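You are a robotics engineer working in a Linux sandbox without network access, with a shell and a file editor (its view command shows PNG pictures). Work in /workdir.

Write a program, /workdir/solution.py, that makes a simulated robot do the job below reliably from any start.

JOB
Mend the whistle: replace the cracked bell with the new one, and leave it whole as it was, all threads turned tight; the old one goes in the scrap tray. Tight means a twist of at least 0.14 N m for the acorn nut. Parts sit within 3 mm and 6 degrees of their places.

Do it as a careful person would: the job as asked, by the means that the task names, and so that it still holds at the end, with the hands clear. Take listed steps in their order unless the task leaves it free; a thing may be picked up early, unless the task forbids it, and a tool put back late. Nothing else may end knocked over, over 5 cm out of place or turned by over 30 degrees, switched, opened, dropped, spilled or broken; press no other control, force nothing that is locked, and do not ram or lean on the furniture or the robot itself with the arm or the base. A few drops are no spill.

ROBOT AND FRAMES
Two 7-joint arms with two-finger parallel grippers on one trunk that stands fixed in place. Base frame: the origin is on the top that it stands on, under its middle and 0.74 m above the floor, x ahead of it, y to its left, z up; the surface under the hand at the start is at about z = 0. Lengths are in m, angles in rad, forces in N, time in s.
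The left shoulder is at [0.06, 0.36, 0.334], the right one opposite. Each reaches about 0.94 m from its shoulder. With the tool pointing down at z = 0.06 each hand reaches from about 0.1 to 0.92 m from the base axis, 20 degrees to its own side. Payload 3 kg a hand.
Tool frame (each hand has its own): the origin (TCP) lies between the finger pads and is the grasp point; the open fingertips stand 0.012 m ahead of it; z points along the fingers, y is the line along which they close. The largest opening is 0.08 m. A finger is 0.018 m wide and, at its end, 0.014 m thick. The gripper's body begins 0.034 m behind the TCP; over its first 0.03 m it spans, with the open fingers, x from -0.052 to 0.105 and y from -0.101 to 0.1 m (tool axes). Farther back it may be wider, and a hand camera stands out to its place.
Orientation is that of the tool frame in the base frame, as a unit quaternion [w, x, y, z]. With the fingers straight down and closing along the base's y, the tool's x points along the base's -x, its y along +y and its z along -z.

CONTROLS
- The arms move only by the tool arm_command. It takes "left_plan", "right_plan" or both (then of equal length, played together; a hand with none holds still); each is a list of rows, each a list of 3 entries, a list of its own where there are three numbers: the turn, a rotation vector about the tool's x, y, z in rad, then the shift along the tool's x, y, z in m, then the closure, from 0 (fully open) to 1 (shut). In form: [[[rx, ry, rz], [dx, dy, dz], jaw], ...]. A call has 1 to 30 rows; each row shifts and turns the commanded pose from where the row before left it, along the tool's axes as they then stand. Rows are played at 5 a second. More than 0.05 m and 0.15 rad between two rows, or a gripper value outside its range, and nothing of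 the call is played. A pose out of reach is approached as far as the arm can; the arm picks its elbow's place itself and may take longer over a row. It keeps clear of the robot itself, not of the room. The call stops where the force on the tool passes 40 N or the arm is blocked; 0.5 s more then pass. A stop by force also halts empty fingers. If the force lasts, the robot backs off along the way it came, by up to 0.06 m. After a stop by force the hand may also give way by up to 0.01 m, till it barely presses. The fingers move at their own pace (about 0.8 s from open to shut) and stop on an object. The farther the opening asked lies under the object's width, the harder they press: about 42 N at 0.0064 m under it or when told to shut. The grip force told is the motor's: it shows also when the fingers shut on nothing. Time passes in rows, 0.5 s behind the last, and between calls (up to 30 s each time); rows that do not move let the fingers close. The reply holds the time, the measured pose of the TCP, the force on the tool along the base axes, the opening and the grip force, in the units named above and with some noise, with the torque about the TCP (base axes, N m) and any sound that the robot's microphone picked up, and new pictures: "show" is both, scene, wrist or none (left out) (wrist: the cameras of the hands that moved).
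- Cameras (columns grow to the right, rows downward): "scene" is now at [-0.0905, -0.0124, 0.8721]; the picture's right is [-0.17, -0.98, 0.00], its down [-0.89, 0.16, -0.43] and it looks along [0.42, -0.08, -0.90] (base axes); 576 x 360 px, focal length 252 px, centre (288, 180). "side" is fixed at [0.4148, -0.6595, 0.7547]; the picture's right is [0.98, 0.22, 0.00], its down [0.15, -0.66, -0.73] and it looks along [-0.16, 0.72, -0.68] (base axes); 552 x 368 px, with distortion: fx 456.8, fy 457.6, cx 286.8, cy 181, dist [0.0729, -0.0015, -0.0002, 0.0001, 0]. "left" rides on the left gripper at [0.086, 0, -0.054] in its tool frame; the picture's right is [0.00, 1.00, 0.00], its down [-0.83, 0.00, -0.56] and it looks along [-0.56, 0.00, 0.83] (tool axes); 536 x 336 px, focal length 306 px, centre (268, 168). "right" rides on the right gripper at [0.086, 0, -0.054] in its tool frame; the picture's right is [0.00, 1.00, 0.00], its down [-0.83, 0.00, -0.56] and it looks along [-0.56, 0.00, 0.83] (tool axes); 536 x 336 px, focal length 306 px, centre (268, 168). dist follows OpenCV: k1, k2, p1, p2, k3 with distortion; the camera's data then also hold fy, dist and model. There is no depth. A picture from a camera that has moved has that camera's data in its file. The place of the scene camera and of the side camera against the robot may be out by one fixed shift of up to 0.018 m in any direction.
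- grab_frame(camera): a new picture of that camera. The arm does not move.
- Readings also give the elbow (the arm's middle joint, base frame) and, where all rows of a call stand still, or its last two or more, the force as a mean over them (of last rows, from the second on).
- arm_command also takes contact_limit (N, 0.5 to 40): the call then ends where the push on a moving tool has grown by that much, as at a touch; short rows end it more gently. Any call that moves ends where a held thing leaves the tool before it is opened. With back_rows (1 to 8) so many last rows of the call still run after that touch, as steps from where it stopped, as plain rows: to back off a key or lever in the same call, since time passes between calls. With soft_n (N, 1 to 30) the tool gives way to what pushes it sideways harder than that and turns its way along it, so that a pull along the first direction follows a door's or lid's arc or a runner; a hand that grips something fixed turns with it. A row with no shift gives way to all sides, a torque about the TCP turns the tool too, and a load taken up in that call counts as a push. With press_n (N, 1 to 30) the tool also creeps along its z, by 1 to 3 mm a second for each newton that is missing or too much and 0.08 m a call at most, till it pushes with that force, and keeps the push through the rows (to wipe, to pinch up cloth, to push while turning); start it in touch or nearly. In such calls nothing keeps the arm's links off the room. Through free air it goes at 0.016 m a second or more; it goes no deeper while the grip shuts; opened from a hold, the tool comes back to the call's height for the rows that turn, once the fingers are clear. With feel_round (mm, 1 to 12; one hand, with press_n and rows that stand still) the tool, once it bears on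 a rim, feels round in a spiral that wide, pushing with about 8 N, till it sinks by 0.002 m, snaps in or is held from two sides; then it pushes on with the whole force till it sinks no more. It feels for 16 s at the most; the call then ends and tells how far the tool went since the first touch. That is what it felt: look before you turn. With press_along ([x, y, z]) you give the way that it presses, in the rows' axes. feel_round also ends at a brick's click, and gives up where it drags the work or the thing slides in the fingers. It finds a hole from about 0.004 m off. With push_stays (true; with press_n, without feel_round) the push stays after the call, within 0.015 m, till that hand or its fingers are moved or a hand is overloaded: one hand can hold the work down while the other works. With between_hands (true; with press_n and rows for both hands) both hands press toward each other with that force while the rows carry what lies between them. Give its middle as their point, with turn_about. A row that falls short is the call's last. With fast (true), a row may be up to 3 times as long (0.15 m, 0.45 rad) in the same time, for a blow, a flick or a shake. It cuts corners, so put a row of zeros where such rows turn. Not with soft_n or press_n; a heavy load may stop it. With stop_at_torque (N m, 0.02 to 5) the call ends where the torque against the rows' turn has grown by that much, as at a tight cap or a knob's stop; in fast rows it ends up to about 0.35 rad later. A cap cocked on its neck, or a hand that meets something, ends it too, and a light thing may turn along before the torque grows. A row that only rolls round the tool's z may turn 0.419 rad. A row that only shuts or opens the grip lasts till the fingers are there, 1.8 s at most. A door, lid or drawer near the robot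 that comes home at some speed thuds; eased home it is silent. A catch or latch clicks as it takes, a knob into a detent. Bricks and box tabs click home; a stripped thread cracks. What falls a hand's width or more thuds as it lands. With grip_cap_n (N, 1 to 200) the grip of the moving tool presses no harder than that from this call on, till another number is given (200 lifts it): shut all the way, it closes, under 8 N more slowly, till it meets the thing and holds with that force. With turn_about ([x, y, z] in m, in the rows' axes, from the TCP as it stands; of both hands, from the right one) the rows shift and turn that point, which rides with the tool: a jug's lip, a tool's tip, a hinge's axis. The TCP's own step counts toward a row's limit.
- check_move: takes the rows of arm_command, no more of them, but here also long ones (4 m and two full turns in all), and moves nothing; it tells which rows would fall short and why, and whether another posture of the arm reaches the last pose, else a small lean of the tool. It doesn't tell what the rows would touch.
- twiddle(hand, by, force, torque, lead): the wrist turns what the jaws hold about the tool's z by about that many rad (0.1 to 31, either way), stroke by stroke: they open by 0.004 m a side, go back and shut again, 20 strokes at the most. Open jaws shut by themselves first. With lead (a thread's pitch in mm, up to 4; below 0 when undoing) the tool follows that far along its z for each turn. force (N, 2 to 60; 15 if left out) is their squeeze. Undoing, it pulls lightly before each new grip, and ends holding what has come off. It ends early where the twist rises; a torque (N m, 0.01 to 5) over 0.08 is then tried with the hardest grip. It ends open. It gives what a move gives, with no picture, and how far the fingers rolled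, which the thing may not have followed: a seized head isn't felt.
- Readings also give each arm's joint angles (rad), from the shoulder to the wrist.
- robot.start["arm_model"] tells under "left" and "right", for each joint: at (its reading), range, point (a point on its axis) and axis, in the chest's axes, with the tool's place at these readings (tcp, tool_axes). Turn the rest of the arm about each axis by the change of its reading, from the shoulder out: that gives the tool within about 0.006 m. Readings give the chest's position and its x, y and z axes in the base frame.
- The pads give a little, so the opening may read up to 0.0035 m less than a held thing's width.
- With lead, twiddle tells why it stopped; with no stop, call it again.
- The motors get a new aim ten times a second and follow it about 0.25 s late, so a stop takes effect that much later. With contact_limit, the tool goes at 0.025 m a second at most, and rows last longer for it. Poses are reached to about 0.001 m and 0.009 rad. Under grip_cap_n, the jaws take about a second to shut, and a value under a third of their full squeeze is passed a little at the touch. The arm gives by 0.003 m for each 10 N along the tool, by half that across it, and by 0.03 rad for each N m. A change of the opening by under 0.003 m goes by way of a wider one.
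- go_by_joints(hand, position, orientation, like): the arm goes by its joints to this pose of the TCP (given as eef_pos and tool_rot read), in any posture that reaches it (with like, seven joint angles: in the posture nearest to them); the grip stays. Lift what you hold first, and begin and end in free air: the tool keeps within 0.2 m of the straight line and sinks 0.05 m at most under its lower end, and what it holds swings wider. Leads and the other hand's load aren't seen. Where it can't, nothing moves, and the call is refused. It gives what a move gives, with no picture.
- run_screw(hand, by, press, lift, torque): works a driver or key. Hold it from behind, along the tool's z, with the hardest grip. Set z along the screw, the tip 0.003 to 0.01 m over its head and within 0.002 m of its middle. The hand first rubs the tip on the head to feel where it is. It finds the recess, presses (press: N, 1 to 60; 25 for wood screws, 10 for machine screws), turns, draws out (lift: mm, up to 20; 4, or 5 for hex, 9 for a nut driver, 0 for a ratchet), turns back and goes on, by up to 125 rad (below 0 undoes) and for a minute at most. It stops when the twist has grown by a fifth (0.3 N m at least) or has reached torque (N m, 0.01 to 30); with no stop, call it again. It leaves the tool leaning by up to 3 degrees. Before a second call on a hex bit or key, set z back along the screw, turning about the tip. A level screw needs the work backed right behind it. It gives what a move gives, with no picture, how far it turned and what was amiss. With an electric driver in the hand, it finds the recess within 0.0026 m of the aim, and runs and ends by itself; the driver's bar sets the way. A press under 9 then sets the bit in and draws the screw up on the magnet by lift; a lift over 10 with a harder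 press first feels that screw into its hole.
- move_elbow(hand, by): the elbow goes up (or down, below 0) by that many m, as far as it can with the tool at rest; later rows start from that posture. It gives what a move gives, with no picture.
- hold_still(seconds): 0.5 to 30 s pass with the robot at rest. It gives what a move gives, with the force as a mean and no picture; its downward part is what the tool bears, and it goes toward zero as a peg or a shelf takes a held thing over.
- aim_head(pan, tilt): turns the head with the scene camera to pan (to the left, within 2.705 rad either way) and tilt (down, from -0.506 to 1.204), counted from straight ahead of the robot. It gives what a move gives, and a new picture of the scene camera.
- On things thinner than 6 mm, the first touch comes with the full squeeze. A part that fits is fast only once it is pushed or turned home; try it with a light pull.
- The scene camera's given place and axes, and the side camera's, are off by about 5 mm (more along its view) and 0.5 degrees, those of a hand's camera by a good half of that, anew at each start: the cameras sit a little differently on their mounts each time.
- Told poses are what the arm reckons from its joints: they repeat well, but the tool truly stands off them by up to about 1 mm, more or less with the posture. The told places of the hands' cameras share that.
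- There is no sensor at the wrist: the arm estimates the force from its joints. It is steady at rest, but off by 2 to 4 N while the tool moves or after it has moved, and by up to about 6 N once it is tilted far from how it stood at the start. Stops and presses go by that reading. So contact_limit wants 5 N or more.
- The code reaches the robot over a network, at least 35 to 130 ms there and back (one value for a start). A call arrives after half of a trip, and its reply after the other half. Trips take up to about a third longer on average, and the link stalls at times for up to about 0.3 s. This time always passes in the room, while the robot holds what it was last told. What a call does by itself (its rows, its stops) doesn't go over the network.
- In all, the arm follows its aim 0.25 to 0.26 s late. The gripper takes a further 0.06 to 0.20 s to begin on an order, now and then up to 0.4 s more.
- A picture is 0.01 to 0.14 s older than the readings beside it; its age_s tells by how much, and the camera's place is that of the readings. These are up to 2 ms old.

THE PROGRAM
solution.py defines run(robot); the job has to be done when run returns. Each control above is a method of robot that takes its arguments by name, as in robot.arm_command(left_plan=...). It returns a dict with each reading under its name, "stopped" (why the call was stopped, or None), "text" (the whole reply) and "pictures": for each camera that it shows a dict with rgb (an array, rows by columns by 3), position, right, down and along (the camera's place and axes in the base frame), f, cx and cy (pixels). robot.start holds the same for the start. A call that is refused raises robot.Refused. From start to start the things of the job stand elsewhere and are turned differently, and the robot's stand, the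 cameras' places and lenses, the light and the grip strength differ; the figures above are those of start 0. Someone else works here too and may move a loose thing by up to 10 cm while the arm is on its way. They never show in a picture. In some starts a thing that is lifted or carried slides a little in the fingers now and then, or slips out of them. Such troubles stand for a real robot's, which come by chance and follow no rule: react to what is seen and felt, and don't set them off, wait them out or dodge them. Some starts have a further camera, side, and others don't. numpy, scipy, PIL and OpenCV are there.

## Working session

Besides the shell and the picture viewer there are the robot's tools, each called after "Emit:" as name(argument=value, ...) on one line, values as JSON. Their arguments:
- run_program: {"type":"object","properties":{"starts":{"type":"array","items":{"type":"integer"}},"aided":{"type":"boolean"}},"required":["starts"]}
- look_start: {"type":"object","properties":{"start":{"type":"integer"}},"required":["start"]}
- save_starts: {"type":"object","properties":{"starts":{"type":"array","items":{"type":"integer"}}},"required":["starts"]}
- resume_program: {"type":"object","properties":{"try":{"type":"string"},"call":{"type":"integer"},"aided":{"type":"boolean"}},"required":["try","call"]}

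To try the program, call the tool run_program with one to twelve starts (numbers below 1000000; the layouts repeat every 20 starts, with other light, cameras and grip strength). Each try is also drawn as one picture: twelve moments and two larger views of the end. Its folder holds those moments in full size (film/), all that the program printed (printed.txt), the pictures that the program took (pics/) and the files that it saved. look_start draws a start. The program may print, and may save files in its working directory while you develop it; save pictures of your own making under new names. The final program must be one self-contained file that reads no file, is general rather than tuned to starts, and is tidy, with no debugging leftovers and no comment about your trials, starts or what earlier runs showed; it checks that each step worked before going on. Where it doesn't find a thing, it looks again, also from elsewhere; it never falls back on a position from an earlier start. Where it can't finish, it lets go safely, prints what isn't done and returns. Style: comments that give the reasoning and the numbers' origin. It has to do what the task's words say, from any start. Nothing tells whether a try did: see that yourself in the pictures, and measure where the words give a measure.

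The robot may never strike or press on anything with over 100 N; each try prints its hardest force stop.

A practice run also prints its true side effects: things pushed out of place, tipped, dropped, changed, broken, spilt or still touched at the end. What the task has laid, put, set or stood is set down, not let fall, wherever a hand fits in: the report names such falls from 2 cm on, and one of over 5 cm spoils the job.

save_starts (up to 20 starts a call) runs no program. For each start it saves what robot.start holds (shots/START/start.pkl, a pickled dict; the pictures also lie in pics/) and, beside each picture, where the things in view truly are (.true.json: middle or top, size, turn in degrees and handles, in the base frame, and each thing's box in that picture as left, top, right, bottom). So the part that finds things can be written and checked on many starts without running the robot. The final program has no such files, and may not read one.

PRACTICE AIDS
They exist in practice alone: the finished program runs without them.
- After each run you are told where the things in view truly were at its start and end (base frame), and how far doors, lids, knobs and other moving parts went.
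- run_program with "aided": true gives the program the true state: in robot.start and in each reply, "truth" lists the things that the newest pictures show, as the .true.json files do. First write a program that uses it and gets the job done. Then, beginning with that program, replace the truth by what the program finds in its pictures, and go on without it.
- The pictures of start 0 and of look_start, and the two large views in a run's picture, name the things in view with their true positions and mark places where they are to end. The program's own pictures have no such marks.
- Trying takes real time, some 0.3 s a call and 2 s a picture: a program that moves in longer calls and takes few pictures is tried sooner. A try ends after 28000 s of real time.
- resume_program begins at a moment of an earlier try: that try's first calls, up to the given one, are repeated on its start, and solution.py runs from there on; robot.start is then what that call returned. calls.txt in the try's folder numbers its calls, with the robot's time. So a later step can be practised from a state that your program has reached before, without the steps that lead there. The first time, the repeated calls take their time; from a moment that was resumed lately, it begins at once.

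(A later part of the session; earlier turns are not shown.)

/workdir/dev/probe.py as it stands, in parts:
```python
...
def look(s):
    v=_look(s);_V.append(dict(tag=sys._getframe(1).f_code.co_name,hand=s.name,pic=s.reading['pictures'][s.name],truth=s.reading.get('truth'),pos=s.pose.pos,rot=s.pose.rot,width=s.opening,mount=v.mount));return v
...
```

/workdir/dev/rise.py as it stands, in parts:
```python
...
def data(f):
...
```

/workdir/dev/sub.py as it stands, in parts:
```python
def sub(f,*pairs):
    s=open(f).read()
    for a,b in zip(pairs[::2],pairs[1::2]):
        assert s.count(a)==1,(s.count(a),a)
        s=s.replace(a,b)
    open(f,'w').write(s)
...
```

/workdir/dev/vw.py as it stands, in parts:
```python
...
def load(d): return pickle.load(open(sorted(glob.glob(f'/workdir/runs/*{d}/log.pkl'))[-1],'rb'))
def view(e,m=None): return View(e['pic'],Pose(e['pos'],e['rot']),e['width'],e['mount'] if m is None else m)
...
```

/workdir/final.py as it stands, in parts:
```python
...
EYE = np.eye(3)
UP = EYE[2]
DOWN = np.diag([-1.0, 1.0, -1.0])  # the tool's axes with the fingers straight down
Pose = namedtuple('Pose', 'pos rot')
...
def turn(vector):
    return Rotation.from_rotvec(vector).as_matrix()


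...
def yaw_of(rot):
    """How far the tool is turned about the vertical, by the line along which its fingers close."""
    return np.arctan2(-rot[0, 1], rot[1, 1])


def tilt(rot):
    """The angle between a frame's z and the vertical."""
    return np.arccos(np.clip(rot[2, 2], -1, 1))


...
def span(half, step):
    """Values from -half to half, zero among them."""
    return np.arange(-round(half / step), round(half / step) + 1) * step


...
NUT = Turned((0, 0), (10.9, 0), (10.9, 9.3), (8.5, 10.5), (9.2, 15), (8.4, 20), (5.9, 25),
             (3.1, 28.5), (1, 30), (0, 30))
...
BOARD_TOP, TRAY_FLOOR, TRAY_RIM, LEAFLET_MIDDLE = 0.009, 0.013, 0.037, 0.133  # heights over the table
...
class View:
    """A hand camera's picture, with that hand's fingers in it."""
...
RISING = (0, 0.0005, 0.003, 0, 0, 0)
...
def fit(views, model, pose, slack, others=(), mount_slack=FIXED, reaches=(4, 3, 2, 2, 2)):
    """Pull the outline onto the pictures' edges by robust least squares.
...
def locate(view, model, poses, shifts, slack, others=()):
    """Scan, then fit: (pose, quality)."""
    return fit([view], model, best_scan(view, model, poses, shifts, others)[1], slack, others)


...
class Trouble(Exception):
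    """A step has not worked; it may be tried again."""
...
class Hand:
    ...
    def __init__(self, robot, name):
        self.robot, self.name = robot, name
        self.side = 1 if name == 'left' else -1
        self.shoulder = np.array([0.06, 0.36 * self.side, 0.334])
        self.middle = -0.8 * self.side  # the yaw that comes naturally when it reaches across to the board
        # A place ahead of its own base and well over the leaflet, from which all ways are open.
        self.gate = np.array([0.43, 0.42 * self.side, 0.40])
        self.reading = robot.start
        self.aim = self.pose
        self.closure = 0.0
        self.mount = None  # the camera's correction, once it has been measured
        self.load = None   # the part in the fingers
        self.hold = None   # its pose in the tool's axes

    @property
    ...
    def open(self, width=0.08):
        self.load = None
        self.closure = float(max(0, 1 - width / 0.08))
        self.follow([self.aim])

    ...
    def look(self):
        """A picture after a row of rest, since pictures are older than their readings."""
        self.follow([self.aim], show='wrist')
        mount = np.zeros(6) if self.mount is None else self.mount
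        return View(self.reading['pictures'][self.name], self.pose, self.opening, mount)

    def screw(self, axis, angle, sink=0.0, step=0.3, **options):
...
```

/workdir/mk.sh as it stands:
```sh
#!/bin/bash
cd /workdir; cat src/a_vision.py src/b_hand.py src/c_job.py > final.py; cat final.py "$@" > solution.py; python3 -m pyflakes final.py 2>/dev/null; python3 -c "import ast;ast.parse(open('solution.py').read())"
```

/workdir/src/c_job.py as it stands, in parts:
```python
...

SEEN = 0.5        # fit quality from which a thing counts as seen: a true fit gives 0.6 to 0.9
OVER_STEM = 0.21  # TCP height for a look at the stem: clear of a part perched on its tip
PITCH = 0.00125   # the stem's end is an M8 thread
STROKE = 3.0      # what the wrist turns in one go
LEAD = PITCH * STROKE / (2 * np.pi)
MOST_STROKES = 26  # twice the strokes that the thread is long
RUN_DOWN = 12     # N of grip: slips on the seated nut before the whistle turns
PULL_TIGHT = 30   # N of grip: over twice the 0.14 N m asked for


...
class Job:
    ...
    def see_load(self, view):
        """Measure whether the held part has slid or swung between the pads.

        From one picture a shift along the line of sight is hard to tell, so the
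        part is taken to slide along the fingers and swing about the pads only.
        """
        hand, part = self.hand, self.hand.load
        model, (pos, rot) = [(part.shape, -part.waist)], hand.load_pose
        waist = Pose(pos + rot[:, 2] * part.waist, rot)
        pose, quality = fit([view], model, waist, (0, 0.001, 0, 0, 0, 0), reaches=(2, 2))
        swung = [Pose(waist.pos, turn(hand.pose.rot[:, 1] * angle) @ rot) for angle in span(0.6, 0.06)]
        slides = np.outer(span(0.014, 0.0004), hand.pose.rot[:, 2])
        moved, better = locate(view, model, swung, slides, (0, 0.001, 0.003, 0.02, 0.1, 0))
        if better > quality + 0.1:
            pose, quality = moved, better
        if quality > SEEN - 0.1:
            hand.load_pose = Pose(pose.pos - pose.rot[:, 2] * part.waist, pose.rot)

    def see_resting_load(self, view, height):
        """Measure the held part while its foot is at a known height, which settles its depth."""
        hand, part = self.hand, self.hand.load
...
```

```bash
cd /workdir && sed -n 470,922p src/c_job.py
```

```text
    def placing(self, spot, yaw, lean=0.0):
        """The tool pose that rests the held part on a spot, upright or leaning by so much."""
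        hold = self.hand.hold
        rot = righting(facing(yaw) @ hold.rot[:, 2], lean) @ facing(yaw)
        return Pose(self.hand.load.resting(spot, rot @ hold.rot).pos - rot @ hold.pos, rot)

    def placings(self, cost, spot, yaw):
        """Ways to leave the held part on a spot, each with the lean that it then has."""
        hand, part = self.hand, self.hand.load
        # Up to 0.5 a part rights itself, since its foot's rim is then still beyond its centre of mass.
        leans = [0, 0.15, 0.3] + [0.4, 0.5, np.pi / 2, part.rests[-1]] * bool(spot[2] < TRAY_RIM)
        for lean in [0] if hand.holds_straight else leans:
            option = Option(cost + 3 * lean, self.placing(spot, yaw, lean), hand.opening, (spot, yaw, lean))
            if lean < 1:
                yield option
            else:  # laid down, best where the hand can then lean well over its top to take it again
                x, y, _ = option.tool.rot @ hand.hold.rot[:, 2]
                over = spot + UP * max(0.016, part.shape.radius)
                yield option._replace(later=[Pose(over, facing(np.arctan2(y, x), 0.75))])
                yield option._replace(later=[Pose(over, facing(np.arctan2(-y, -x), -0.55))])
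                yield option._replace(cost=option.cost + 4)

    def places(self, part):
        """Where a part can be put away, as (cost, spot): the cracked bell in the tray, others on the board."""
        terrain, room = self.obstacles(part), max(part.shape.radius, part.shape.height / 2) + 0.006
        if part is self.old and self.hand.holds_straight:
            spots = placed(level_shifts(0.030, 0.010) + UP * (TRAY_FLOOR - TRAY_RIM), self.tray)
            costs = 100 * apart(spots, self.tray.pos)
        else:
            spots = placed(grid(span(0.075, 0.015), span(0.21, 0.015), [0.0]), self.board)
            near_edge = np.maximum(0, BOARD.beyond(self.board, spots) + room + 0.025)
            crowded = sum(terrain.height(spots, room + more) > BOARD_TOP + 0.002 for more in (0.015, 0.03, 0.045))
            costs = 2 * apart(spots, self.whistle.pos) + 10 * near_edge + 0.4 * crowded + self.cramped(spots)
        free = terrain.height(spots, room) < spots[:, 2] + 0.002
        # Only high up is there room for the hand to lean far enough to stand a lying part up.
        stands = [] if self.hand.holds_straight else self.stands(part)
        return (sorted(zip(costs[free], spots[free]), key=first)[:60]
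                + [(0.5, pose.pos + UP * BELL.height) for pose in stands])

    # ---- handling

    def close_on(self, part, force=HOLD):
        """Shut the fingers and check by their opening that the part is between them."""
        hand = self.hand
        hand.shut(force)
        if not 2 * part.shape.radius - 0.006 < hand.opening < part.width(hand.pose.rot[:, 1]) + 0.003:
            part.lose(part.middle())
            raise Trouble(f'the fingers did not close on the {part.name}')

    def take(self, part, force=HOLD):
        """Grip the part between the open fingers, and note how it sits in them."""
        hand = self.hand
        self.close_on(part, force)
        # The pads centre the part and square it to their faces.
        pos, rot = hand.pose
        axis = part.pose.rot[:, 2] @ rot
        axis = unit(axis * ([1, 0, 1] if abs(axis[1]) < 0.7 else [0, 1, 0]))
        middle = (part.middle() - pos) @ rot * [1, 0, 1]
        hand.load, hand.hold = part, Pose(middle - axis * part.shape.height / 2, DOWN @ righting(DOWN @ axis).T)
        if part.upright:
            self.see_resting_load(hand.look(), part.pose.pos[2])

    def comes_free(self):
        """Pull on the held part a mm at a time, and give up well before the whistle (12 N) lifts."""
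        hand = self.hand
        start, height = hand.aim.pos, hand.pose.pos[2]
        for k in range(1, 7):
            hand.move(start + UP * 0.001 * k)
            if hand.reading[hand.name + '_force'][2] < -6:
                break
        else:
            if hand.pose.pos[2] > height + 0.004:
                return True
        hand.move(start)
        return False

    def reach_round(self, part):
        """Bring the open fingers down round a part that is on the stem, in line with it."""
        hand = self.hand
        if not self.check_stem(part):
            raise Trouble(f'the {part.name} is not on the stem')
        pos, rot = part.pose
        tool = Pose(pos + rot[:, 2] * part.grip, righting(rot[:, 2]).T @ DOWN)
        self.attempt = (hand, tool)
        hand.open(2 * part.shape.radius + 0.02)
        hand.go(tool.pos + rot[:, 2] * (OVER_STEM - tool.pos[2]), tool.rot)
        hand.go(tool.pos, contact_limit=TOUCH + 2)
        hand.settle(tool.pos)

    def pick_from_stem(self, part):
        hand = self.hand
        self.reach_round(part)
        self.tight = False
        if part is self.nut and part.upright:
            self.unscrew()
        else:
            self.take(part)
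            if not self.comes_free():
                raise Trouble(f'the {part.name} sticks on the stem')
        self.stack = [other for other in self.stack if other is not part]
        pos, rot = hand.load_pose
        clear = self.whistle.pos[2] + BODY.height + 0.01 - (pos[2] - part.shape.reach(-rot[2]))
        hand.go(hand.aim.pos + UP * max(clear, 0), step=0.005, contact_limit=TOUCH + 3)

    def pick_loose(self, part):
        """Close in on a part, and measure it anew at each stop in case it has been moved."""
        hand, views, planned = self.hand, [], part.middle()
        _, tool, width, *_ = self.plan(part, self.grasps(part))

        def measured_grip():
            views.append(hand.look())
            pose, quality = self.see_loose(views[-1:] if part.upright else views, part, [part.pose])
            part.pose, part.last_seen = pose if quality > SEEN - 0.05 else None, planned
            if part.pose is None or apart(part.middle(), planned) > 0.005:
                raise Trouble(f'the {part.name} is not where it was')
            return tool.pos + (part.middle() - planned) * [1, 1, 0]

        hand.open(width + GAP)
        hand.travel(np.r_[tool.pos[:2], planned[2] + part.width(UP) / 2 + 0.035], tool.rot)
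        grip = measured_grip()
        hand.go(np.r_[grip[:2], hand.aim.pos[2]])
        hand.go(grip + UP * 0.001, step=0.01, contact_limit=TOUCH + 1)
        hand.settle(measured_grip())
        self.take(part)
        hand.go(hand.aim.pos + UP * 0.03, step=0.01)

    def pick(self, part, goal):
        """Take a part from wherever it is, with a hand that also reaches the goal if one does."""
        self.use(part.middle(), part.middle(), goal)
        if self.on_stem(part):
            self.pick_from_stem(part)
        else:
            self.pick_loose(part)

    def has_followed(self, part):
        """Whether a part that was just let go has gone along with one of the fingers."""
        view, sideways = self.hand.look(), self.hand.pose.rot[:, 1]
        pose, quality = locate(view, part.model, [part.pose], np.outer(span(0.0045, 0.0003), sideways), FREE)
        followed = quality > SEEN and abs((pose.pos - part.pose.pos) @ sideways) > 0.0017
        if followed:
            part.pose = pose
        return followed

    def let_go(self):
        """Open by stages and draw the fingers slowly up past the part.

        A part can cling to a pad. A push of 7 mm down, about 20 N, wipes it off.
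        """
        hand, part = self.hand, self.hand.load
        part.pose, held, here = hand.load_pose, hand.opening, hand.aim.pos
        for gap in (0.006, 0.012, 0.018):
            hand.open(held + gap)
            if not self.has_followed(part):
                break
            hand.move(here - UP * 0.007)
            hand.move(here)
        hand.open(held + max(GAP, gap + 0.004))
        hand.go(here + UP * 0.025, step=0.005)

    def lower(self, depth):
        """Go down until something is met; true if that was within 5 mm of the depth expected."""
        hand, goal = self.hand, self.hand.aim.pos - UP * depth
        for _ in range(3):  # the force reading can stop a move in free air
            hand.move(goal - UP * 0.005, step=0.002, contact_limit=TOUCH)
            if hand.pose.pos[2] < goal[2] + 0.005:
                return True
        return False

    def set_down(self):
        """Put the held part away, as upright as the hand can lean; let go only once it is down."""
        hand, part, straight = self.hand, self.hand.load, self.hand.holds_straight
        options = [option for cost, spot in self.places(part) for yaw in hand.middle / 2 + span(2.8, 0.4)
                   for option in self.placings(cost + hand.effort(yaw, spot), spot, yaw)]
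        if not options:
            raise Trouble(f'there is no room for the {part.name}')
        option = self.plan(part, options)
        tool, (spot, yaw, lean) = option.tool, option.purpose
        if lean > 1:
            self.failures.append(self.attempt)  # so that the next grip, or the next place, is another
        hand.travel(np.r_[tool.pos[:2], TRAVEL], tool.rot)
        if straight and part is self.old:
            self.tray = self.see_frame(hand.look(), TRAY, self.tray.pos, (0.006, 0.006),
                                       [rotvec(self.board.rot.T @ self.tray.rot)[2]], self.loose())
            if self.tray is None:
                raise Trouble('the scrap tray is not where it was')
        hand.go(tool.pos + UP * 0.03, contact_limit=TOUCH + 3)
        if straight:
            self.see_load(hand.look())
            if not hand.holds_straight:
                raise Trouble(f'the {part.name} has swung in the fingers')
        tool = self.placing(spot, yaw, lean)
        hand.go(tool.pos + UP * 0.012, tool.rot)
        if not self.lower(0.012):
            raise Trouble(f'the {part.name} did not come down on its place')
        self.let_go()
        hand.go(np.r_[hand.aim.pos[:2], spot[2] + part.shape.height + 0.05])
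        part.lose(spot)
        if straight:
            pose, quality = self.see_loose([hand.look()], part, [part.resting(spot, EYE)], 0.02)
            part.pose = pose if quality > SEEN else None
        if part.pose is None and not self.inspect(part, spot):
            raise Trouble(f'the {part.name} is not where it was put')
        part.astray = False

    # ---- the stem and the nut

    def thread_on(self, part):
        """Lower the held part over the stem. The hole is a fraction of a mm wider than the stem."""
        hand, is_nut = self.hand, part is self.nut
        yaw = hand.middle + STROKE / 2 if is_nut else 0.0
        height = BOARD_TOP + BODY.height + 0.012
        self.attempt = (hand, self.placing(self.over_stem(height), yaw))
        hand.travel(*self.attempt[1])
        for nudge in np.array([[0, 0], [0, 0], [1, 0], [-1, 0], [0, 1], [0, -1], [2, 0], [-2, 0]]) * 0.0008:
            view = hand.look()
            self.see_load(view)
            self.see_whistle(view)
            tool = self.placing(self.over_stem(height) + facing(yaw)[:, :2] @ nudge, yaw)
            hand.settle(*tool)
            seat = BOARD_TOP + part.seat
            for _ in range(3):
                hand.move(tool.pos - UP * (height - seat + 0.003), step=0.003, contact_limit=TOUCH)
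                foot = hand.load_pose.pos[2] - BOARD_TOP
                if abs(foot - part.perch) < 0.003 or foot < part.seat + 0.002:
                    break
            if self.catch_thread() if is_nut else foot < part.perch - 0.005:
                return
            if not is_nut:
                self.see_resting_load(hand.look(), BOARD_TOP + part.perch)
            height = BOARD_TOP + part.perch + 0.005
            hand.go(hand.aim.pos + UP * 0.005)
            hand.go(*self.placing(self.over_stem(height), yaw))
        raise Trouble(f'the {part.name} does not go onto the stem')

    def catch_thread(self):
        """Turn the nut, pressed lightly on the stem's tip; true once a pull shows that it holds."""
        hand = self.hand
        hand.move(hand.aim.pos - UP * 0.001)
        hand.screw(self.whistle.pos, STROKE, LEAD)
        return not self.comes_free()

    def see_nut(self):
        """Measure the whistle and the nut's height, with the open fingers round the nut."""
        view = self.hand.look()
        self.see_whistle(view, self.nut)
        start = Pose(self.over_stem(self.nut.pose.pos[2]), turn(UP * self.hand.yaw))
        pose, quality = locate(view, self.nut.model, [start], np.outer(span(0.0015, 0.0003), UP), RISING)
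        if quality < SEEN - 0.1:
            self.nut.lose(start.pos)
            raise Trouble('the acorn nut is not on its thread')
        self.nut.pose = Pose(pose.pos, EYE)
        return self.rise(self.nut)

    def wind_back(self, offset):
        """Open round the nut, swing to so far from the wrist's middle, and return the nut's rise."""
        hand, yaw = self.hand, self.hand.middle + offset
        hand.open(2 * NUT.radius + 0.012)
        hand.screw(hand.aim.pos, hand.yaw - yaw, step=0.4)
        hand.go(self.over_stem(self.nut.pose.pos[2] + self.nut.grip), facing(yaw))
        rise = self.see_nut()
        # Each stroke shoves the loose whistle a little, so the grip leans toward where it stood.
        back = (self.home - self.whistle.pos) * [1, 1, 0]
        back *= min(1, 0.0006 / max(np.linalg.norm(back), 1e-9))
        hand.settle(self.nut.pose.pos + UP * self.nut.grip + back, facing(yaw))
        return rise

    def unscrew(self):
        """Undo the nut stroke by stroke, following its thread; ends with it in the fingers."""
        hand, nut = self.hand, self.nut
        for _ in range(MOST_STROKES):
            rise = self.wind_back(-STROKE / 2)
            self.take(nut, HARDEST)
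            if rise < nut.perch - nut.seat - PITCH:
                hand.screw(hand.aim.pos, -0.2, step=0.05)  # slowly while it breaks loose
                hand.screw(hand.aim.pos, 0.2 - STROKE, -LEAD)
            else:
                # Turned on past its thread's end it takes the whistle along, so try a pull often.
                for _ in range(6):
                    if self.comes_free():
                        return
                    hand.screw(hand.aim.pos, -STROKE / 6, -LEAD / 6)
            nut.pose = Pose(nut.pose.pos + UP * LEAD, EYE)
        raise Trouble('the acorn nut does not come off')

    def tighten(self):
        """Run the nut down and pull it tight, with the fingers as a slipping clutch.

        The arm's torque reading strays by 0.1 N m, too much to stop on. But the pads
        slip on the knurl at about 0.012 N m for each N of grip, so the grip sets the twist.
        """
        hand, nut = self.hand, self.nut
        # Fingers that slip through a long stroke roll the whistle away on its rim. A picture
        # has the nut up to 0.4 mm too high, so the long strokes end that far over the seat.
        for _ in range(MOST_STROKES):
            rise = self.wind_back(STROKE / 2)
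            if rise < LEAD:
                break
            self.close_on(nut)
            sink = min(rise - 0.0004, LEAD)
            hand.screw(hand.aim.pos, STROKE * sink / LEAD, sink)
            nut.pose = Pose(nut.pose.pos - UP * sink, EYE)
        else:
            raise Trouble('the acorn nut does not go down to its seat')
        # It may also have it 0.7 mm too low. Short strokes, well centred, turn off all of that.
        self.home = self.whistle.pos
        for _ in np.arange(0, STROKE * (rise + 0.0007) / LEAD, 0.8):
            self.wind_back(0.3)
            self.close_on(nut, RUN_DOWN)
            hand.screw(hand.aim.pos, 0.8)
        for _ in range(3):
            self.wind_back(0.3)
            self.close_on(nut, PULL_TIGHT)
            squeeze = hand.reading[hand.name + '_finger_force']
            if squeeze > HOLD:  # with grip to spare, press the whistle down so that it does not turn along
                hand.move(hand.aim.pos - UP * 0.0015)
            hand.screw(hand.aim.pos, 0.5, step=0.05)
        if squeeze * 0.012 < 0.14 or self.wind_back(0.0) > LEAD:
            raise Trouble('the acorn nut is not tight on its seat')
        self.tight = True
        hand.go(self.over_stem(OVER_STEM), step=0.01)

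    # ---- the steps

    def put_away(self, part):
        self.pick(part, self.tray.pos if part is self.old else self.whistle.pos)
        self.set_down()

    def put_on(self, part):
        try:
            self.pick(part, self.whistle.pos)
        except NoWay:
            part.astray = True
            raise
        if not self.hand.holds_straight:
            self.set_down()  # where it can be taken again in line with its axis
            return
        self.thread_on(part)
        if part is self.nut:
            part.pose = self.hand.load_pose
            self.stack.append(part)
            self.tighten()
        else:
            self.let_go()
            if not self.check_stem(part) or part not in self.stack:
                raise Trouble(f'the {part.name} does not sit on its seat')

    def is_stray(self, part):
        """Whether a loose part needs putting away."""
        if part is self.old:  # if it has fallen into the tray, it is stood there properly if there is room
            return not self.in_tray(part) or part.astray and self.rank(part, self.grasps(part))
        beside = apart(part.middle(), self.whistle.pos) < 0.075
        raised = part.pose.pos[2] > BOARD_TOP + 0.01
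        return not part.upright or raised or self.in_tray(part) or part.astray and beside

    def look_over(self):
        """A last look at the stack and into the tray: true if all is as it should be."""
        self.use(self.whistle.pos)
        if not self.check_stem(self.nut) or self.rise(self.nut) > 0.001:
            self.tight = False
            raise Trouble('the acorn nut is not on its seat')
        view = next(filter(self.see_table, self.lookouts()), None)
        if view is None or self.see_loose([view], self.old, [self.old.pose])[1] < SEEN - 0.1:
            self.old.pose = None
            return False
        return self.in_tray(self.old)

    def work(self):
        """Do the next thing that the state of the job calls for; true when it is done."""
        lost = [part for part in self.parts if part.pose is None]
        if self.whistle is None or self.tray is None:
            self.survey()
        elif self.hand.load:
            self.set_down()
        elif lost:
            self.find(lost[0])
        else:
            on_stem = sorted(filter(self.on_stem, self.parts), key=lambda part: part.middle()[2])
            strays = [part for part in self.parts if part not in on_stem and self.is_stray(part)]
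            # A part that lies too near the whistle for the hand waits till the stem is bare.
            free = [part for part in strays if self.rank(part, self.grasps(part))]
            if free or strays and not on_stem:
                self.put_away(min(free or strays, key=lambda part: self.failed_near(part.middle(), *self.hands)))
            elif strays or not on_stem == self.stack == self.mended[:len(on_stem)]:
                self.put_away(on_stem[-1])
            elif self.stack != self.mended:
                self.put_on(self.mended[len(on_stem)])
            elif not self.tight:
                self.use(self.whistle.pos)
                self.reach_round(self.nut)
                self.tighten()
            else:
                return self.look_over()
        return False

    def withdraw(self):
        """Get the hand over everything. It keeps its load, unless that is fast on the stem."""
        hand = self.hand
        hand.aim = hand.pose
        if hand.load and not self.comes_free():
            hand.load.lose(hand.pose.pos)
            hand.load = None
        if hand.load is None:
            hand.open(min(0.08, max(hand.opening + GAP, 0.04)))
            self.robot.hold_still(seconds=3)  # what fell comes to rest
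        hand.move(np.r_[hand.aim.pos[:2], max(hand.aim.pos[2], TRAVEL)], step=0.01)
        hand.aim = hand.pose

    def recover(self, again):
        if self.attempt:
            self.failures.append(self.attempt)
        self.withdraw()
        if again:  # begin afresh from an easy posture
            self.hand.go_to_gate()

    def finish(self):
        """Leave the hand empty and clear of the work."""
        hand = self.hand
        with suppress(Trouble, self.robot.Refused):
            if hand.load:
                self.withdraw()
            if hand.load:
                self.set_down()
        with suppress(Trouble, self.robot.Refused):
            if hand.load:  # no place was found for it: stand it on whatever is below
                self.lower(hand.aim.pos[2] - 0.015)
                self.let_go()
        with suppress(Trouble, self.robot.Refused):
            self.withdraw()
            hand.go_to_gate()

    def undone(self):
        scrapped = self.tray and self.old.pose and self.in_tray(self.old)
        return (['the cracked bell is not in the scrap tray'] * (not scrapped)
                + [f'the {part.name} is not fitted' for k, part in enumerate(self.mended)
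                   if self.stack[:k + 1] != self.mended[:k + 1]]
                + ['the acorn nut is not tightened'] * (not self.tight))


def run(robot):
    job, troubles, done = Job(robot), 0, False
    for _ in range(45):  # the job has 9 steps; the rest is for what goes wrong
        try:
            if troubles:
                job.recover(again=troubles > 1)
            job.attempt = None
            done, troubles = job.work(), 0
        except (Trouble, robot.Refused) as trouble:
            print(f'Trouble: {trouble}.')
            troubles += 1
        if done or troubles > 8:
            break
    job.finish()
    print('The whistle is mended.' if done else f'Not done: {"; ".join(job.undone()) or "the last check"}.')
```

```bash
cd /workdir && cat dev/probe.py dev/vw.py dev/sub.py dev/sum.py dev/e2.sh dev/rise.py dev/y.py
```

```text
# ======== development probe (not part of the program)
import sys,pickle,traceback
np.set_printoptions(precision=1,suppress=True,linewidth=200)
_LOG=open('dbg.txt','w');_J=[None];_T={};_V=[];_R=[None];_Q=[0]
def _p(*a): print('%.0f'%(_R[0]['t'] if _R[0] else 0),*a,file=_LOG,flush=True)
_NAMES={id(BODY):'whistle body',id(COLLAR):'lock collar',id(NUT):'acorn nut',id(BELL):'bell',id(BOARD):'whistle board',id(TRAY):'scrap tray',id(LEAFLET):'leaflet'}
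_fit=fit
def fit(views,model,pose,slack,*a,**k):
    r=_fit(views,model,pose,slack,*a,**k)
    if _Q[0]: return r
    f=sys._getframe(1);f=f.f_back if f.f_code.co_name=='locate' else f
    s,z=model[0];n=_NAMES[id(s)];c=r[0].pos+r[0].rot[:,2]*(z+s.height/2)+(np.array([0,-.001,0]) if s is BODY else 0)
    ts=[t for m,t in _T.items() if n in m];e=''
    if ts: t=min(ts,key=lambda t:np.linalg.norm(c-t['centre']));e='err %s tilt %.0f/%s'%((c-t['centre'])*1e3,np.degrees(tilt(r[0].rot)),t['tilt'])
    _p('   fit #%d'%(len(_V)-1),f.f_code.co_name,n,'q %.2f'%r[1],c*1e3,e);return r
_follow=Hand.follow
def follow(s,poses,**o):
    try: return _follow(s,poses,**o)
    finally:
        r=_R[0]=s.reading;_T.update({t['name']:t for t in r.get('truth',[]) if 'centre' in t})
        snd=[l for l in r['text'].split('\n') if any(w in l.lower() for w in('sound','hear','thud','crack','click')) and 'truth' not in l and 'cracked bell' not in l]
        if r['stopped'] or snd: _p('   stop',s.pose.pos*1e3,(r['stopped'] or '')[:60],snd,'F',r[s.name+'_force'])
Hand.follow=follow
_look=Hand.look
def look(s):
    v=_look(s);_V.append(dict(tag=sys._getframe(1).f_code.co_name,hand=s.name,pic=s.reading['pictures'][s.name],truth=s.reading.get('truth'),pos=s.pose.pos,rot=s.pose.rot,width=s.opening,mount=v.mount));return v
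Hand.look=look
def _trace(name):
    f=getattr(Job,name)
    def g(s,*a,**k):
        _p(name,*[x.name for x in a if isinstance(x,Part)],s.hand.name if s.hand else '')
        try: r=f(s,*a,**k)
        except Trouble as t: _p('  !',name,t);raise
        if name=='wind_back' and _T: _p('  rise %.2f'%(r*1e3),'rel',(_T['acorn nut']['yaw']-_T['whistle body']['yaw']+180)%360-180,'body',_T['whistle body']['yaw']+90,(s.whistle.pos-s.home)[:2]*1e3)
        if name in('take',): _p('  hold',s.hand.hold.pos*1e3,s.hand.opening,s.hand.reading[s.hand.name+'_finger_force'])
        if name in('comes_free','catch_thread','inspect','has_followed'): _p('  ->',r,s.hand.reading[s.hand.name+'_force'])
        return r
    setattr(Job,name,g)
for _n in('survey','find','calibrate','check_stem','pick_from_stem','pick_loose','take','set_down','thread_on','catch_thread','comes_free','wind_back','tighten','unscrew','recover','let_go','inspect','has_followed','look_over','put_on','put_away','finish'): _trace(_n)
_plan=Job.plan
def plan(s,part,options):
    o=_plan(s,part,options);_p('  plan',sys._getframe(1).f_code.co_name,'cost %.1f'%o.cost,o.tool.pos*1e3,'yaw %.0f lean %.0f'%(np.degrees(yaw_of(o.tool.rot)),np.degrees(np.arcsin(o.tool.rot[2,0]))),'%.2f'%o.purpose[2] if o.purpose else '',len(o.later));return o
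Job.plan=plan
_sl=Job.see_loose
def see_loose(s,views,part,poses,*a):
    _Q[0]=1;r=_sl(s,views,part,poses,*a);_Q[0]=0;c=part.middle(r[0]);t=_T.get(part.name)
    _p('   fit #%d'%(len(_V)-1),sys._getframe(1).f_code.co_name,part.name,'q %.2f'%r[1],c*1e3,'err %s tilt %.0f/%s'%((c-t['centre'])*1e3,np.degrees(tilt(r[0].rot)),t['tilt']) if t else '')
    _V[-1]['state']=dict(part=part.name,stack=[p.name for p in s.stack],lever=s.lever,**{k:getattr(s,k) and tuple(getattr(s,k)) for k in('whistle','board','tray','leaflet')},parts={p.name:p.pose and tuple(p.pose) for p in s.parts});return r
Job.see_loose=see_loose
_screw=Hand.screw
def screw(s,axis,angle,*a,**k):
    r=_screw(s,axis,angle,*a,**k)
    e=rotvec(s.pose.rot.T@s.aim.rot);d=(s.pose.pos-s.aim.pos)*1e3
    if np.linalg.norm(e)>0.03 or np.linalg.norm(d)>2.2: _p('  short stroke',np.degrees(e),d,s.reading[s.name+'_joint angles'])
    return r
Hand.screw=screw;_TW=True
_run=run
def run(robot):
    try: _run(robot)
    except Exception: traceback.print_exc(file=sys.stdout)
    finally: pickle.dump(_V,open('log.pkl','wb'))
_go=Hand.go
def go(s,*a,**k):
    try: return _go(s,*a,**k)
    except Trouble as t:
        _p('  ! go',sys._getframe(1).f_code.co_name,s.name,s.pose.pos*1e3,'to',a[0]*1e3,s.reading[s.name+'_joint angles'],s.reading['text'].split('\n')[0][:150]);raise
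Hand.go=go
_tp=Hand.take_posture
def take_posture(s,*a):
    b=s.reading[s.name+'_joint angles'];_tp(s,*a);_p('   posture',s.name,np.array(b),np.array(s.reading[s.name+'_joint angles']),s.reading['text'].split('\n')[0][:100])
Hand.take_posture=take_posture
_ce=View.crown_evidence
def crown_evidence(s,pose,others):
    r=_ce(s,pose,others)
    if sys._getframe(4).f_code.co_name!='sightings':
        _p('   crown',r,[('%.2f %.0f/%.0f'%(g*unit(s.eye-pose.pos-pose.rot[:,2]*h)@pose.rot[:,2],s.colours(placed(ring(.001,h,12),pose))[0].min(),np.quantile(s.colours(placed(ring(.009,h,12),pose))[0],.2))) for h,g in((BELL.height,1),(0,-1))])
    return r
View.crown_evidence=crown_evidence
import sys;sys.path[:0]=['/workdir/dev','/workdir']
import glob,pickle,cv2,numpy as np
from final import *
np.set_printoptions(precision=2,suppress=True,linewidth=200)
def load(d): return pickle.load(open(sorted(glob.glob(f'/workdir/runs/*{d}/log.pkl'))[-1],'rb'))
def view(e,m=None): return View(e['pic'],Pose(e['pos'],e['rot']),e['width'],e['mount'] if m is None else m)
def draw(e,things=(),box=None,sc=3):
    v=view(e);x0,y0,x1,y1=box or (0,0,536,336)
    im=cv2.resize(e['pic']['rgb'][y0:y1,x0:x1,::-1].copy(),None,fx=sc,fy=sc,interpolation=cv2.INTER_CUBIC if sc>1 else cv2.INTER_AREA)
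    for k,(m,p) in enumerate(things):
        for q in v.project(v.outline(m,p,[t for j,t in enumerate(things) if j!=k])[0]): cv2.circle(im,tuple(np.round(((q-[x0,y0]+0.5)*sc-0.5)*16).astype(int)),12,(255,0,255) if k==0 else (255,255,0),-1,cv2.LINE_AA,4)
    return im
def sheet(ims,cols=4,out='/tmp/a.png'):
    h=max(i.shape[0] for i in ims);w=max(i.shape[1] for i in ims);ims=[np.pad(i,((0,h-i.shape[0]+2),(0,w-i.shape[1]+2),(0,0))) for i in ims]
    while len(ims)%cols: ims.append(ims[0]*0)
    cv2.imwrite(out,np.vstack([np.hstack(ims[i:i+cols]) for i in range(0,len(ims),cols)]))
def truth(e): return {t['name']:t for t in e['truth'] if 'centre' in t}
if __name__=='__main__':
    L=load(sys.argv[1]);sc=float(sys.argv[2]);ims=[]
    for k in sys.argv[3:]:
        im=draw(L[int(k)],sc=sc);cv2.putText(im,'#%s %s'%(k,L[int(k)]['tag']),(3,12),0,.45,(0,255,255),1);ims.append(im)
    sheet(ims,min(len(ims),max(1,int(1700/536/sc))))
def mkjob(e,hand=None):
    import final
    class R:
        start={h+k:v for h in('left','right') for k,v in(('_tool_rot',[0,0,1,0]),('_eef_pos',[.5,0,.3]),('_grip_width',.021))}
    j=Job(R());s=e['state'];j.hand=j.hands[(hand or e['hand'])=='left']
    for k in('whistle','board','tray','leaflet'): setattr(j,k,s[k] and Pose(*s[k]))
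    j.lever=s['lever'];N={p.name:p for p in j.parts};j.stack=[N[n] for n in s['stack']]
    for n,p in s['parts'].items(): N[n].pose=p and Pose(*p)
    return j
def sub(f,*pairs):
    s=open(f).read()
    for a,b in zip(pairs[::2],pairs[1::2]):
        assert s.count(a)==1,(s.count(a),a)
        s=s.replace(a,b)
    open(f,'w').write(s)
A,B,C=('/workdir/src/'+n for n in('a_vision.py','b_hand.py','c_job.py'))
import sys,glob,re,numpy as np,collections
# summary of a batch: events, then the lowest qualities and largest errors by kind of fit
Q=collections.defaultdict(list)
for f in sorted(glob.glob(f'/workdir/runs/{sys.argv[1]}_*/dbg.txt')):
    L=open(f).read().split('\n');n=f.split('/')[-2];r=[l for l in L if ' rise ' in l]
    print(n,'grip',next((l.split()[-1] for l in L if ' hold ' in l),''),'left' if any('calibrate left' in l for l in L) else '','short',sum('short stroke' in l for l in L),'|',' ; '.join(' '.join(l.split()[2:7:2]) for l in r[-5:]),r[-1][r[-1].index('['):] if r else '')
    for l in L:
        if '  ! ' in l and 'recover' not in l or ('stop' in l and "[] F" not in l and 'stopped ' not in l) : print('    ',l[:130])
        m=re.match(r'\d+ +fit #(\d+) (\w+) (.*) q (\S+) \[.*?\] err \[(.*)\]',l)
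        if m:
            e=np.array(m[5].split(),float);Q[m[2],m[3]].append((float(m[4]),np.hypot(*e[:2]),e[2],n[4:]+'#'+m[1]))
if len(sys.argv)>2:
  for k,v in sorted(Q.items()):
    good=sorted(x for x in v if x[1]<3);bad=sorted((x for x in v if x[1]>=3),reverse=True)
    print(*k,len(good),'low',[(x[0],x[3]) for x in good[:2]],'maxerr',max([(round(float(x[1]),1),x[3]) for x in good],default=''),'| off',[(x[0],int(x[1]),x[3]) for x in bad[:2]])
#!/bin/bash
/workdir/dev/ev.sh $1 ${2:-0} 2000 | grep -v "hold\|^[0-9]* inspect\|crown\|^[0-9]* set_down\|recover\|! put_\|thread\|unscrew\|calibrate" | awk '!/fit #/ || /q 0.[4-9]/'| cut -c1-${4:-115} | head -${3:-40}
import sys;sys.path.insert(0,'/workdir/dev')
from vw import *
import re,multiprocessing as mp
cv2.setNumThreads(1)
def data(f):
    L=pickle.load(open(f.replace('dbg.txt','log.pkl'),'rb'));T=open(f).read().split('\n');k=max([i for i,l in enumerate(T) if ' tighten' in l],default=0)
    if not k: return []
    R=[];cur=None
    for l in T[k:]:
        m=re.search(r'fit #(\d+) see_nut acorn nut q \S+ \[(.*?)\]',l)
        if m: cur=int(m[1]),np.array(m[2].split(),float)/1e3
        if ' rise ' in l: R.append((cur,float(l.split()[2]),float(l.split()[4])))
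    adv=(-np.diff([r[2] for r in R])+20)%360-20;true=np.r_[np.cumsum(adv[::-1])[::-1],0]/360*1.25
    return [(L[c[0]],c[1],r,t) for (c,r,_),t in zip(R,true)][-9:]
def go(f):
    out=[]
    for e,c,r,t in data(f):
        v=view(e);W=Pose(np.r_[c[:2],BOARD_TOP],EYE);rot=turn(UP*yaw_of(e['rot']))
        P={n:([(s,0.0)],Pose(W.pos+UP*z,rot)) for n,s,z in(('nut',NUT,.1433+r/1e3),('collar',COLLAR,.1344),('bell',BELL,.08))}
        z={}
        for n in P:
            p,q=fit([v],*P[n],RISING,[P[m] for m in P if m!=n]);z[n]=(p.pos[2]-P[n][1].pos[2])*1e3,q
        out.append((t,r-t,r+z['nut'][0]-z['collar'][0]-t,r+z['nut'][0]-z['bell'][0]-t,z['collar'][1],z['bell'][1]))
    return f.split('/')[-2],np.array(out)
if __name__=='__main__':
    with mp.Pool(2) as p: R=[r for r in p.map(go,sorted(glob.glob('/workdir/runs/04[389]*/dbg.txt')),1) if len(r[1])]
    for n,a in R: print(n[4:],a[:,1],a[:,2])
    A=np.vstack([a for n,a in R]);print(A.mean(0),A.std(0),A.min(0),A.max(0))

# ---- drop test: opens the fingers at a random row of a carry
_rng=[None];_left=[DROP_N]
_fo=Hand.follow
def follow(s,poses,**o):
    if _rng[0] is None: _rng[0]=np.random.default_rng(int(abs(s.robot.start['left_eef_pos'][0]+s.robot.start['right_eef_pos'][1])*1e5)+DROP_SEED)
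    st=[f.name for f in traceback.extract_stack()]
    if s.load and _left[0] and 'go' in st and not set(st)&{'unscrew','tighten','wind_back','let_go'} and np.linalg.norm(poses[-1].pos-s.aim.pos)>0.02:
        hit=np.flatnonzero(_rng[0].random(len(poses))<DROP_P)
        if len(hit):
            _left[0]-=1;_fo(s,poses[:hit[0]+1],**o);part=s.load;s.load=None;w=s.opening;s.closure=float(1-(w+.004)/.08);_fo(s,[s.aim]*2);part.lose(s.pose.pos)
            _p('  ! test drop',part.name,s.pose.pos*1e3);raise Trouble('test drop of the '+part.name)
    return _fo(s,poses,**o)
Hand.follow=follow
```

```bash
cd /workdir && cat > /tmp/p.py <<'EOF'
import sys;sys.path.insert(0,'dev')
from sub import *
sub(B,"""        self.mount = None  # the camera's correction, once it has been measured
        self.load = None   # the part in the fingers
        self.hold = None   # its pose in the tool's axes
""","""        self.camera = None  # the camera's told place in the tool's axes
        self.mount = None   # the correction to it, once that has been measured
        self.load = None    # the part in the fingers
        self.hold = None    # its pose in the tool's axes
""",
"""        mount = np.zeros(6) if self.mount is None else self.mount
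        return View(self.reading['pictures'][self.name], self.pose, self.opening, mount)
""","""        picture, (pos, rot) = self.reading['pictures'][self.name], self.pose
        # The camera is fast on the hand, but its told place wanders in the tool's axes
        # by a mm or two as the hand turns. So it is taken once, and carried along.
        if self.camera is None:
            self.camera = (picture['position'] - pos) @ rot
        picture['position'] = pos + rot @ self.camera
        return View(picture, self.pose, self.opening, np.zeros(6) if self.mount is None else self.mount)
""")
sub(C,"""        swung = [Pose(waist.pos, turn(hand.pose.rot[:, 1] * angle) @ rot) for angle in span(0.6, 0.06)]
        slides = np.outer(span(0.014, 0.0004), hand.pose.rot[:, 2])
        moved, better = locate(view, model, swung, slides, (0, 0.001, 0.003, 0.02, 0.1, 0))
        if better > quality + 0.1:
            pose, quality = moved, better
""","""        slides = np.outer(span(0.014, 0.0004), hand.pose.rot[:, 2])
        for angles in ([0.0], span(0.6, 0.06)):  # each further freedom has to earn its place
            swung = [Pose(waist.pos, turn(hand.pose.rot[:, 1] * angle) @ rot) for angle in angles]
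            moved, better = locate(view, model, swung, slides, (0, 0.001, 0.003, 0.02, 0.1, 0))
            if better > max(quality + 0.1, SEEN):
                pose, quality = moved, better
""",
"""        if straight:
            self.see_load(hand.look())
            if not hand.holds_straight:
                raise Trouble(f'the {part.name} has swung in the fingers')
""","""        if straight:
            self.see_load(hand.look())
""",
"""            hand.load_pose = Pose(pose.pos - pose.rot[:, 2] * part.waist, pose.rot)
""","""            hand.load_pose = Pose(pose.pos - pose.rot[:, 2] * part.waist, pose.rot)
        if not hand.holds_straight:
            raise Trouble(f'the {part.name} has swung in the fingers')
""",
"""MOST_STROKES = 26  # twice the strokes that the thread is long
RUN_DOWN = 12     # N of grip: slips on the seated nut before the whistle turns
PULL_TIGHT = 30   # N of grip: over twice the 0.14 N m asked for
""","""MOST_STROKES = 26  # twice the strokes that the thread is long
RUN_DOWN = 12      # N of grip: slips on the seated nut before the whistle turns
PULL_TIGHT = 30    # N of grip: over twice the 0.14 N m asked for
""",
"""SEEN = 0.5        # fit quality from which a thing counts as seen: a true fit gives 0.6 to 0.9
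OVER_STEM = 0.21  # TCP height for a look at the stem: clear of a part perched on its tip
PITCH = 0.00125   # the stem's end is an M8 thread
STROKE = 3.0      # what the wrist turns in one go
""","""SEEN = 0.5         # fit quality from which a thing counts as seen: a true fit gives 0.6 to 0.9
OVER_STEM = 0.21   # TCP height for a look at the stem: clear of a part perched on its tip
PITCH = 0.00125    # the stem's end is an M8 thread
STROKE = 3.0       # what the wrist turns in one go
""")
EOF
python3 /tmp/p.py && ./mk.sh dev/probe.py; grep -n "see_load\|thread_on" runs/053_start169/dbg.txt | tail -12; python3 - <<'EOF'
import pickle
d=pickle.load(open('/workdir/shots/0/start.pkl','rb'))
print(type(d['pictures']['right']['position']))
EOF
```

```text
229:583 thread_on lock collar right
230:591    fit #64 see_load lock collar q 0.46 [311.2 -77.  176.8] err [ 1.2  1.  -0.2] tilt 0/0
231:591    fit #64 see_load lock collar q 0.78 [311.2 -77.  176.3] err [ 1.2  1.  -0.7] tilt 1/0
249:630 thread_on acorn nut right
250:639    fit #70 see_load acorn nut q 0.27 [311.5 -76.5 187.8] err [-1.5  0.5 -0.2] tilt 0/1
251:639    fit #70 see_load acorn nut q 0.45 [307.4 -73.  181.4] err [-5.6  4.  -6.6] tilt 31/1
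259:658   ! go thread_on right [303.7 -80.2 174.7] to [304.1 -74.2 183.3] [-0.963, -0.445, 2.103, 2.33, 2.854, -0.574, -1.325] t: 658.5
260:658   ! thread_on the right hand stopped 10 mm short of its aim
328:849    fit #77 see_load lock collar q 0.32 [255.1  25.1  44.7] err [ 2.1 -0.9 -0.3] tilt 0/0
329:849    fit #77 see_load lock collar q 0.66 [255.2  25.5  44.1] err [ 2.2 -0.5 -0.9] tilt 1/0
348:898    fit #82 see_load bell q 0.86 [344.5  55.4  65.4] err [ 0.5  0.4 -0.6] tilt 0/0
349:898    fit #82 see_load bell q 0.86 [344.5  55.4  65.4] err [ 0.5  0.4 -0.6] tilt 0/0
<class 'numpy.ndarray'>
```

```bash
cd /workdir && cat > dev/rise2.py <<'EOF'
import sys;sys.path.insert(0,'/workdir/dev')
from vw import *
from rise import data
import multiprocessing as mp
cv2.setNumThreads(1)
def go(f):
    out=[]
    for e,c,r,t in data(f):
        v=view(e);W=Pose(np.r_[c[:2],BOARD_TOP],EYE);rot=turn(UP*yaw_of(e['rot']))
        m=[(NUT,0.0)];row=[t,r-t]
        for hs,reach in (((-1,0,1),(2,2,2)),((-1.2,-.6,0,.6,1.2),(2,2,2)),((-1,0,1),(4,3,2,2,2))):
            p,q=max((fit([v],m,Pose(W.pos+UP*(.1433+(r+h)/1e3),rot),RISING,reaches=reach) for h in hs),key=itemgetter(1))
            row+=[(p.pos[2]-BOARD_TOP-.1433)*1e3-t]
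        out.append(row)
    return f.split('/')[-2],np.array(out)
if __name__=='__main__':
    with mp.Pool(4) as p: R=[r for r in p.map(go,sorted(glob.glob(sys.argv[1])),1) if len(r[1])]
    for n,a in R: print(n[4:],a[:,1],a[:,3])
    A=np.vstack([a for n,a in R]);print(A.mean(0),A.std(0),A.min(0),A.max(0))
EOF
nproc; time python3 dev/rise2.py '/workdir/runs/0[45][39]*/dbg.txt'
python3 - <<'EOF'
import sys;sys.path.insert(0,'/workdir/dev')
from vw import *
L=load('053_start169');e=L[70];v=view(e)
for k in range(66,71): print(k,L[k]['tag'])
rot=e['rot']@DOWN
waist=Pose(np.array([311.5,-76.5,187.8])/1e3-UP*(0.015-0.005),rot)
model=[(NUT,-0.005)]
slides = np.outer(span(0.014, 0.0004), e['rot'][:, 2])
p,q=locate(v,model,[waist],slides,(0, 0.001, 0.003, 0.02, 0.1, 0));print((p.pos-waist.pos)*1e3,tilt(p.rot),q)
EOF
```

```text
2
start100 [-0.22 -0.19 -0.14 -0.07 -0.13 -0.29 -0.21 -0.22 -0.19] [-0.21 -0.18 -0.16 -0.06 -0.12 -0.31 -0.21 -0.21 -0.16]
start101 [-0.01  0.03  0.18  0.1   0.14  0.16  0.22  0.08  0.27] [-0.04 -0.    0.17  0.13  0.17  0.2   0.25  0.06  0.32]
start102 [-0.02  0.07  0.09  0.06  0.05  0.01 -0.1  -0.19 -0.13] [-0.04  0.06  0.04  0.05  0.09  0.01 -0.08 -0.16 -0.13]
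start103 [-0.26 -0.11 -0.11  0.01 -0.06 -0.01  0.03 -0.09  0.09] [-0.27 -0.06 -0.13 -0.   -0.02 -0.   -0.03 -0.07  0.12]
start104 [-0.12 -0.08 -0.05  0.04 -0.23 -0.22 -0.07 -0.05 -0.13] [-0.16 -0.03 -0.06  0.03 -0.28 -0.27 -0.   -0.07 -0.11]
start105 [-0.22 -0.12 -0.14 -0.08 -0.15  0.13  0.21  0.16  0.26] [-0.19 -0.12 -0.15 -0.05 -0.18  0.09  0.25  0.19  0.2 ]
start106 [ 0.19  0.08  0.08  0.11  0.14  0.15  0.16  0.19 -0.42] [ 0.21  0.06  0.09  0.12  0.13  0.17  0.15 -0.23 -0.45]
start107 [-0.05 -0.08 -0.05 -0.09  0.15  0.01  0.14  0.08  0.05] [-0.01 -0.06 -0.03 -0.13  0.14 -0.    0.18  0.05  0.09]
start108 [ 0.03  0.05  0.02  0.08 -0.02  0.2   0.12  0.27  0.09] [0.   0.08 0.04 0.06 0.02 0.26 0.12 0.28 0.11]
start109 [-0.33 -0.4  -0.31 -0.41 -0.52 -0.02  0.13  0.04  0.11] [-0.33 -0.41 -0.26 -0.47 -0.52  0.01  0.16  0.04  0.11]
start144 [-0.14  0.07  0.08  0.12  0.11  0.16  0.05  0.04  0.18] [-0.2   0.07  0.03  0.11  0.07  0.13  0.05 -0.06  0.2 ]
start145 [-0.2  -0.07 -0.11 -0.07 -0.19  0.01  0.09  0.01  0.13] [-0.14 -0.04 -0.1  -0.07 -0.17  0.05  0.07  0.02  0.11]
start147 [-0.19 -0.05  0.05 -0.03 -0.06 -0.07 -0.01 -0.05  0.04] [-0.21 -0.01  0.03 -0.02 -0.06 -0.09 -0.02  0.02  0.07]
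start151 [0.17 0.27 0.31 0.21 0.33 0.19 0.25 0.18 0.15] [0.16 0.22 0.32 0.26 0.3  0.21 0.24 0.2  0.12]
start152 [ 0.02  0.11 -0.06  0.12  0.11 -0.53 -0.35 -0.37 -0.18] [ 0.    0.15 -0.03  0.11  0.14 -0.04 -0.3  -0.37 -0.22]
start153 [-0.2  -0.21 -0.23 -0.14 -0.03 -0.61 -0.45 -0.64 -0.43] [-0.22 -0.18 -0.18 -0.17 -0.   -0.59 -0.48 -0.46 -0.38]
start154 [-0.29 -0.38 -0.25 -0.24 -0.14 -0.02  0.02  0.07 -0.04] [-0.27 -0.39 -0.25 -0.23 -0.14 -0.01  0.02  0.05 -0.02]
start155 [-0.01  0.16  0.05  0.18  0.13  0.01  0.03  0.2   0.05] [-0.02  0.14  0.11  0.2   0.12 -0.02 -0.01  0.15  0.03]
start156 [-0.07  0.07 -0.04 -0.    0.05  0.21  0.16  0.23  0.19] [-0.06  0.11 -0.05 -0.01  0.02  0.21  0.11  0.21  0.16]
start157 [-0.12  0.04 -0.03 -0.   -0.05  0.26  0.11  0.23  0.22] [-0.12  0.02 -0.04  0.06 -0.06  0.23  0.13  0.23  0.25]
start158 [-0.58 -0.49 -0.5  -0.43 -0.52 -0.29 -0.39 -0.49 -0.38] [-0.58 -0.46 -0.53 -0.41 -0.52 -0.27 -0.38 -0.49 -0.34]
start159 [-0.38 -0.2  -0.21 -0.12 -0.02 -0.27 -0.3  -0.17 -0.15] [-0.37 -0.18 -0.16 -0.14 -0.03 -0.27 -0.33 -0.18 -0.12]
start144 [-0.11 -0.12 -0.06 -0.01 -0.07 -0.01 -0.05  0.01 -0.16] [-0.09 -0.16 -0.07 -0.03 -0.07 -0.05 -0.04  0.01 -0.15]
start152 [-0.21 -0.19 -0.07 -0.08 -0.12 -0.2  -0.15 -0.18 -0.1 ] [-0.22 -0.17 -0.08 -0.08 -0.09 -0.17 -0.13 -0.11 -0.11]
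start155 [ 0.26  0.3   0.16  0.23 -0.2  -0.17 -0.05 -0.27  0.36] [ 0.29  0.28  0.11 -0.12 -0.15 -0.07 -0.09 -0.27 -0.04]
start159 [0.16 0.04 0.02 0.21 0.18 0.16 0.13 0.21 0.18] [0.15 0.03 0.01 0.2  0.19 0.18 0.08 0.23 0.2 ]
start160 [-0.95 -0.8  -0.7  -0.77 -0.78 -0.58 -0.65 -0.71 -0.7 ] [-1.   -0.79 -0.65 -0.76 -0.81 -0.62 -0.49 -0.71 -0.7 ]
start161 [0.24 0.17 0.22 0.07 0.1  0.12 0.2  0.04 0.13] [ 0.25  0.23  0.23 -0.02  0.07  0.14  0.19  0.07  0.1 ]
start162 [-0.05 -0.13 -0.07 -0.14 -0.06 -0.17 -0.01 -0.08  0.12] [-0.06 -0.12 -0.08 -0.16 -0.04 -0.16  0.01 -0.09  0.12]
start163 [-0.2  -0.25 -0.2  -0.13 -0.15 -0.22 -0.15 -0.17 -0.13] [-0.24 -0.23 -0.19 -0.15 -0.14 -0.22 -0.15 -0.14 -0.12]
start166 [-0.12 -0.01  0.04  0.04  0.03 -0.05  0.04  0.08 -0.03] [-0.11 -0.    0.02  0.    0.   -0.03  0.04  0.06 -0.03]
start168 [-0.14 -0.09 -0.14 -0.32 -0.14 -0.07 -0.06 -0.04 -0.05] [-0.14 -0.03 -0.32 -0.19 -0.12 -0.17 -0.45 -0.49 -0.15]
start170 [-0.    0.13  0.06  0.03  0.03  0.05  0.14  0.12  0.13] [0.01 0.16 0.08 0.01 0.02 0.05 0.19 0.11 0.13]
[ 0.23 -0.06 -0.06 -0.06 -0.05] [0.46 0.22 0.22 0.22 0.22] [ 0.   -0.95 -0.8  -1.   -0.98] [2.09 0.36 0.34 0.32 0.34]
66 check_stem
67 measured_grip
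68 measured_grip
69 take
70 thread_on
[ 0.91  0.8  -0.01] 0.013701480552422325 0.7521376274526119
real	0m15.314s
user	0m27.926s
sys	0m1.381s
```

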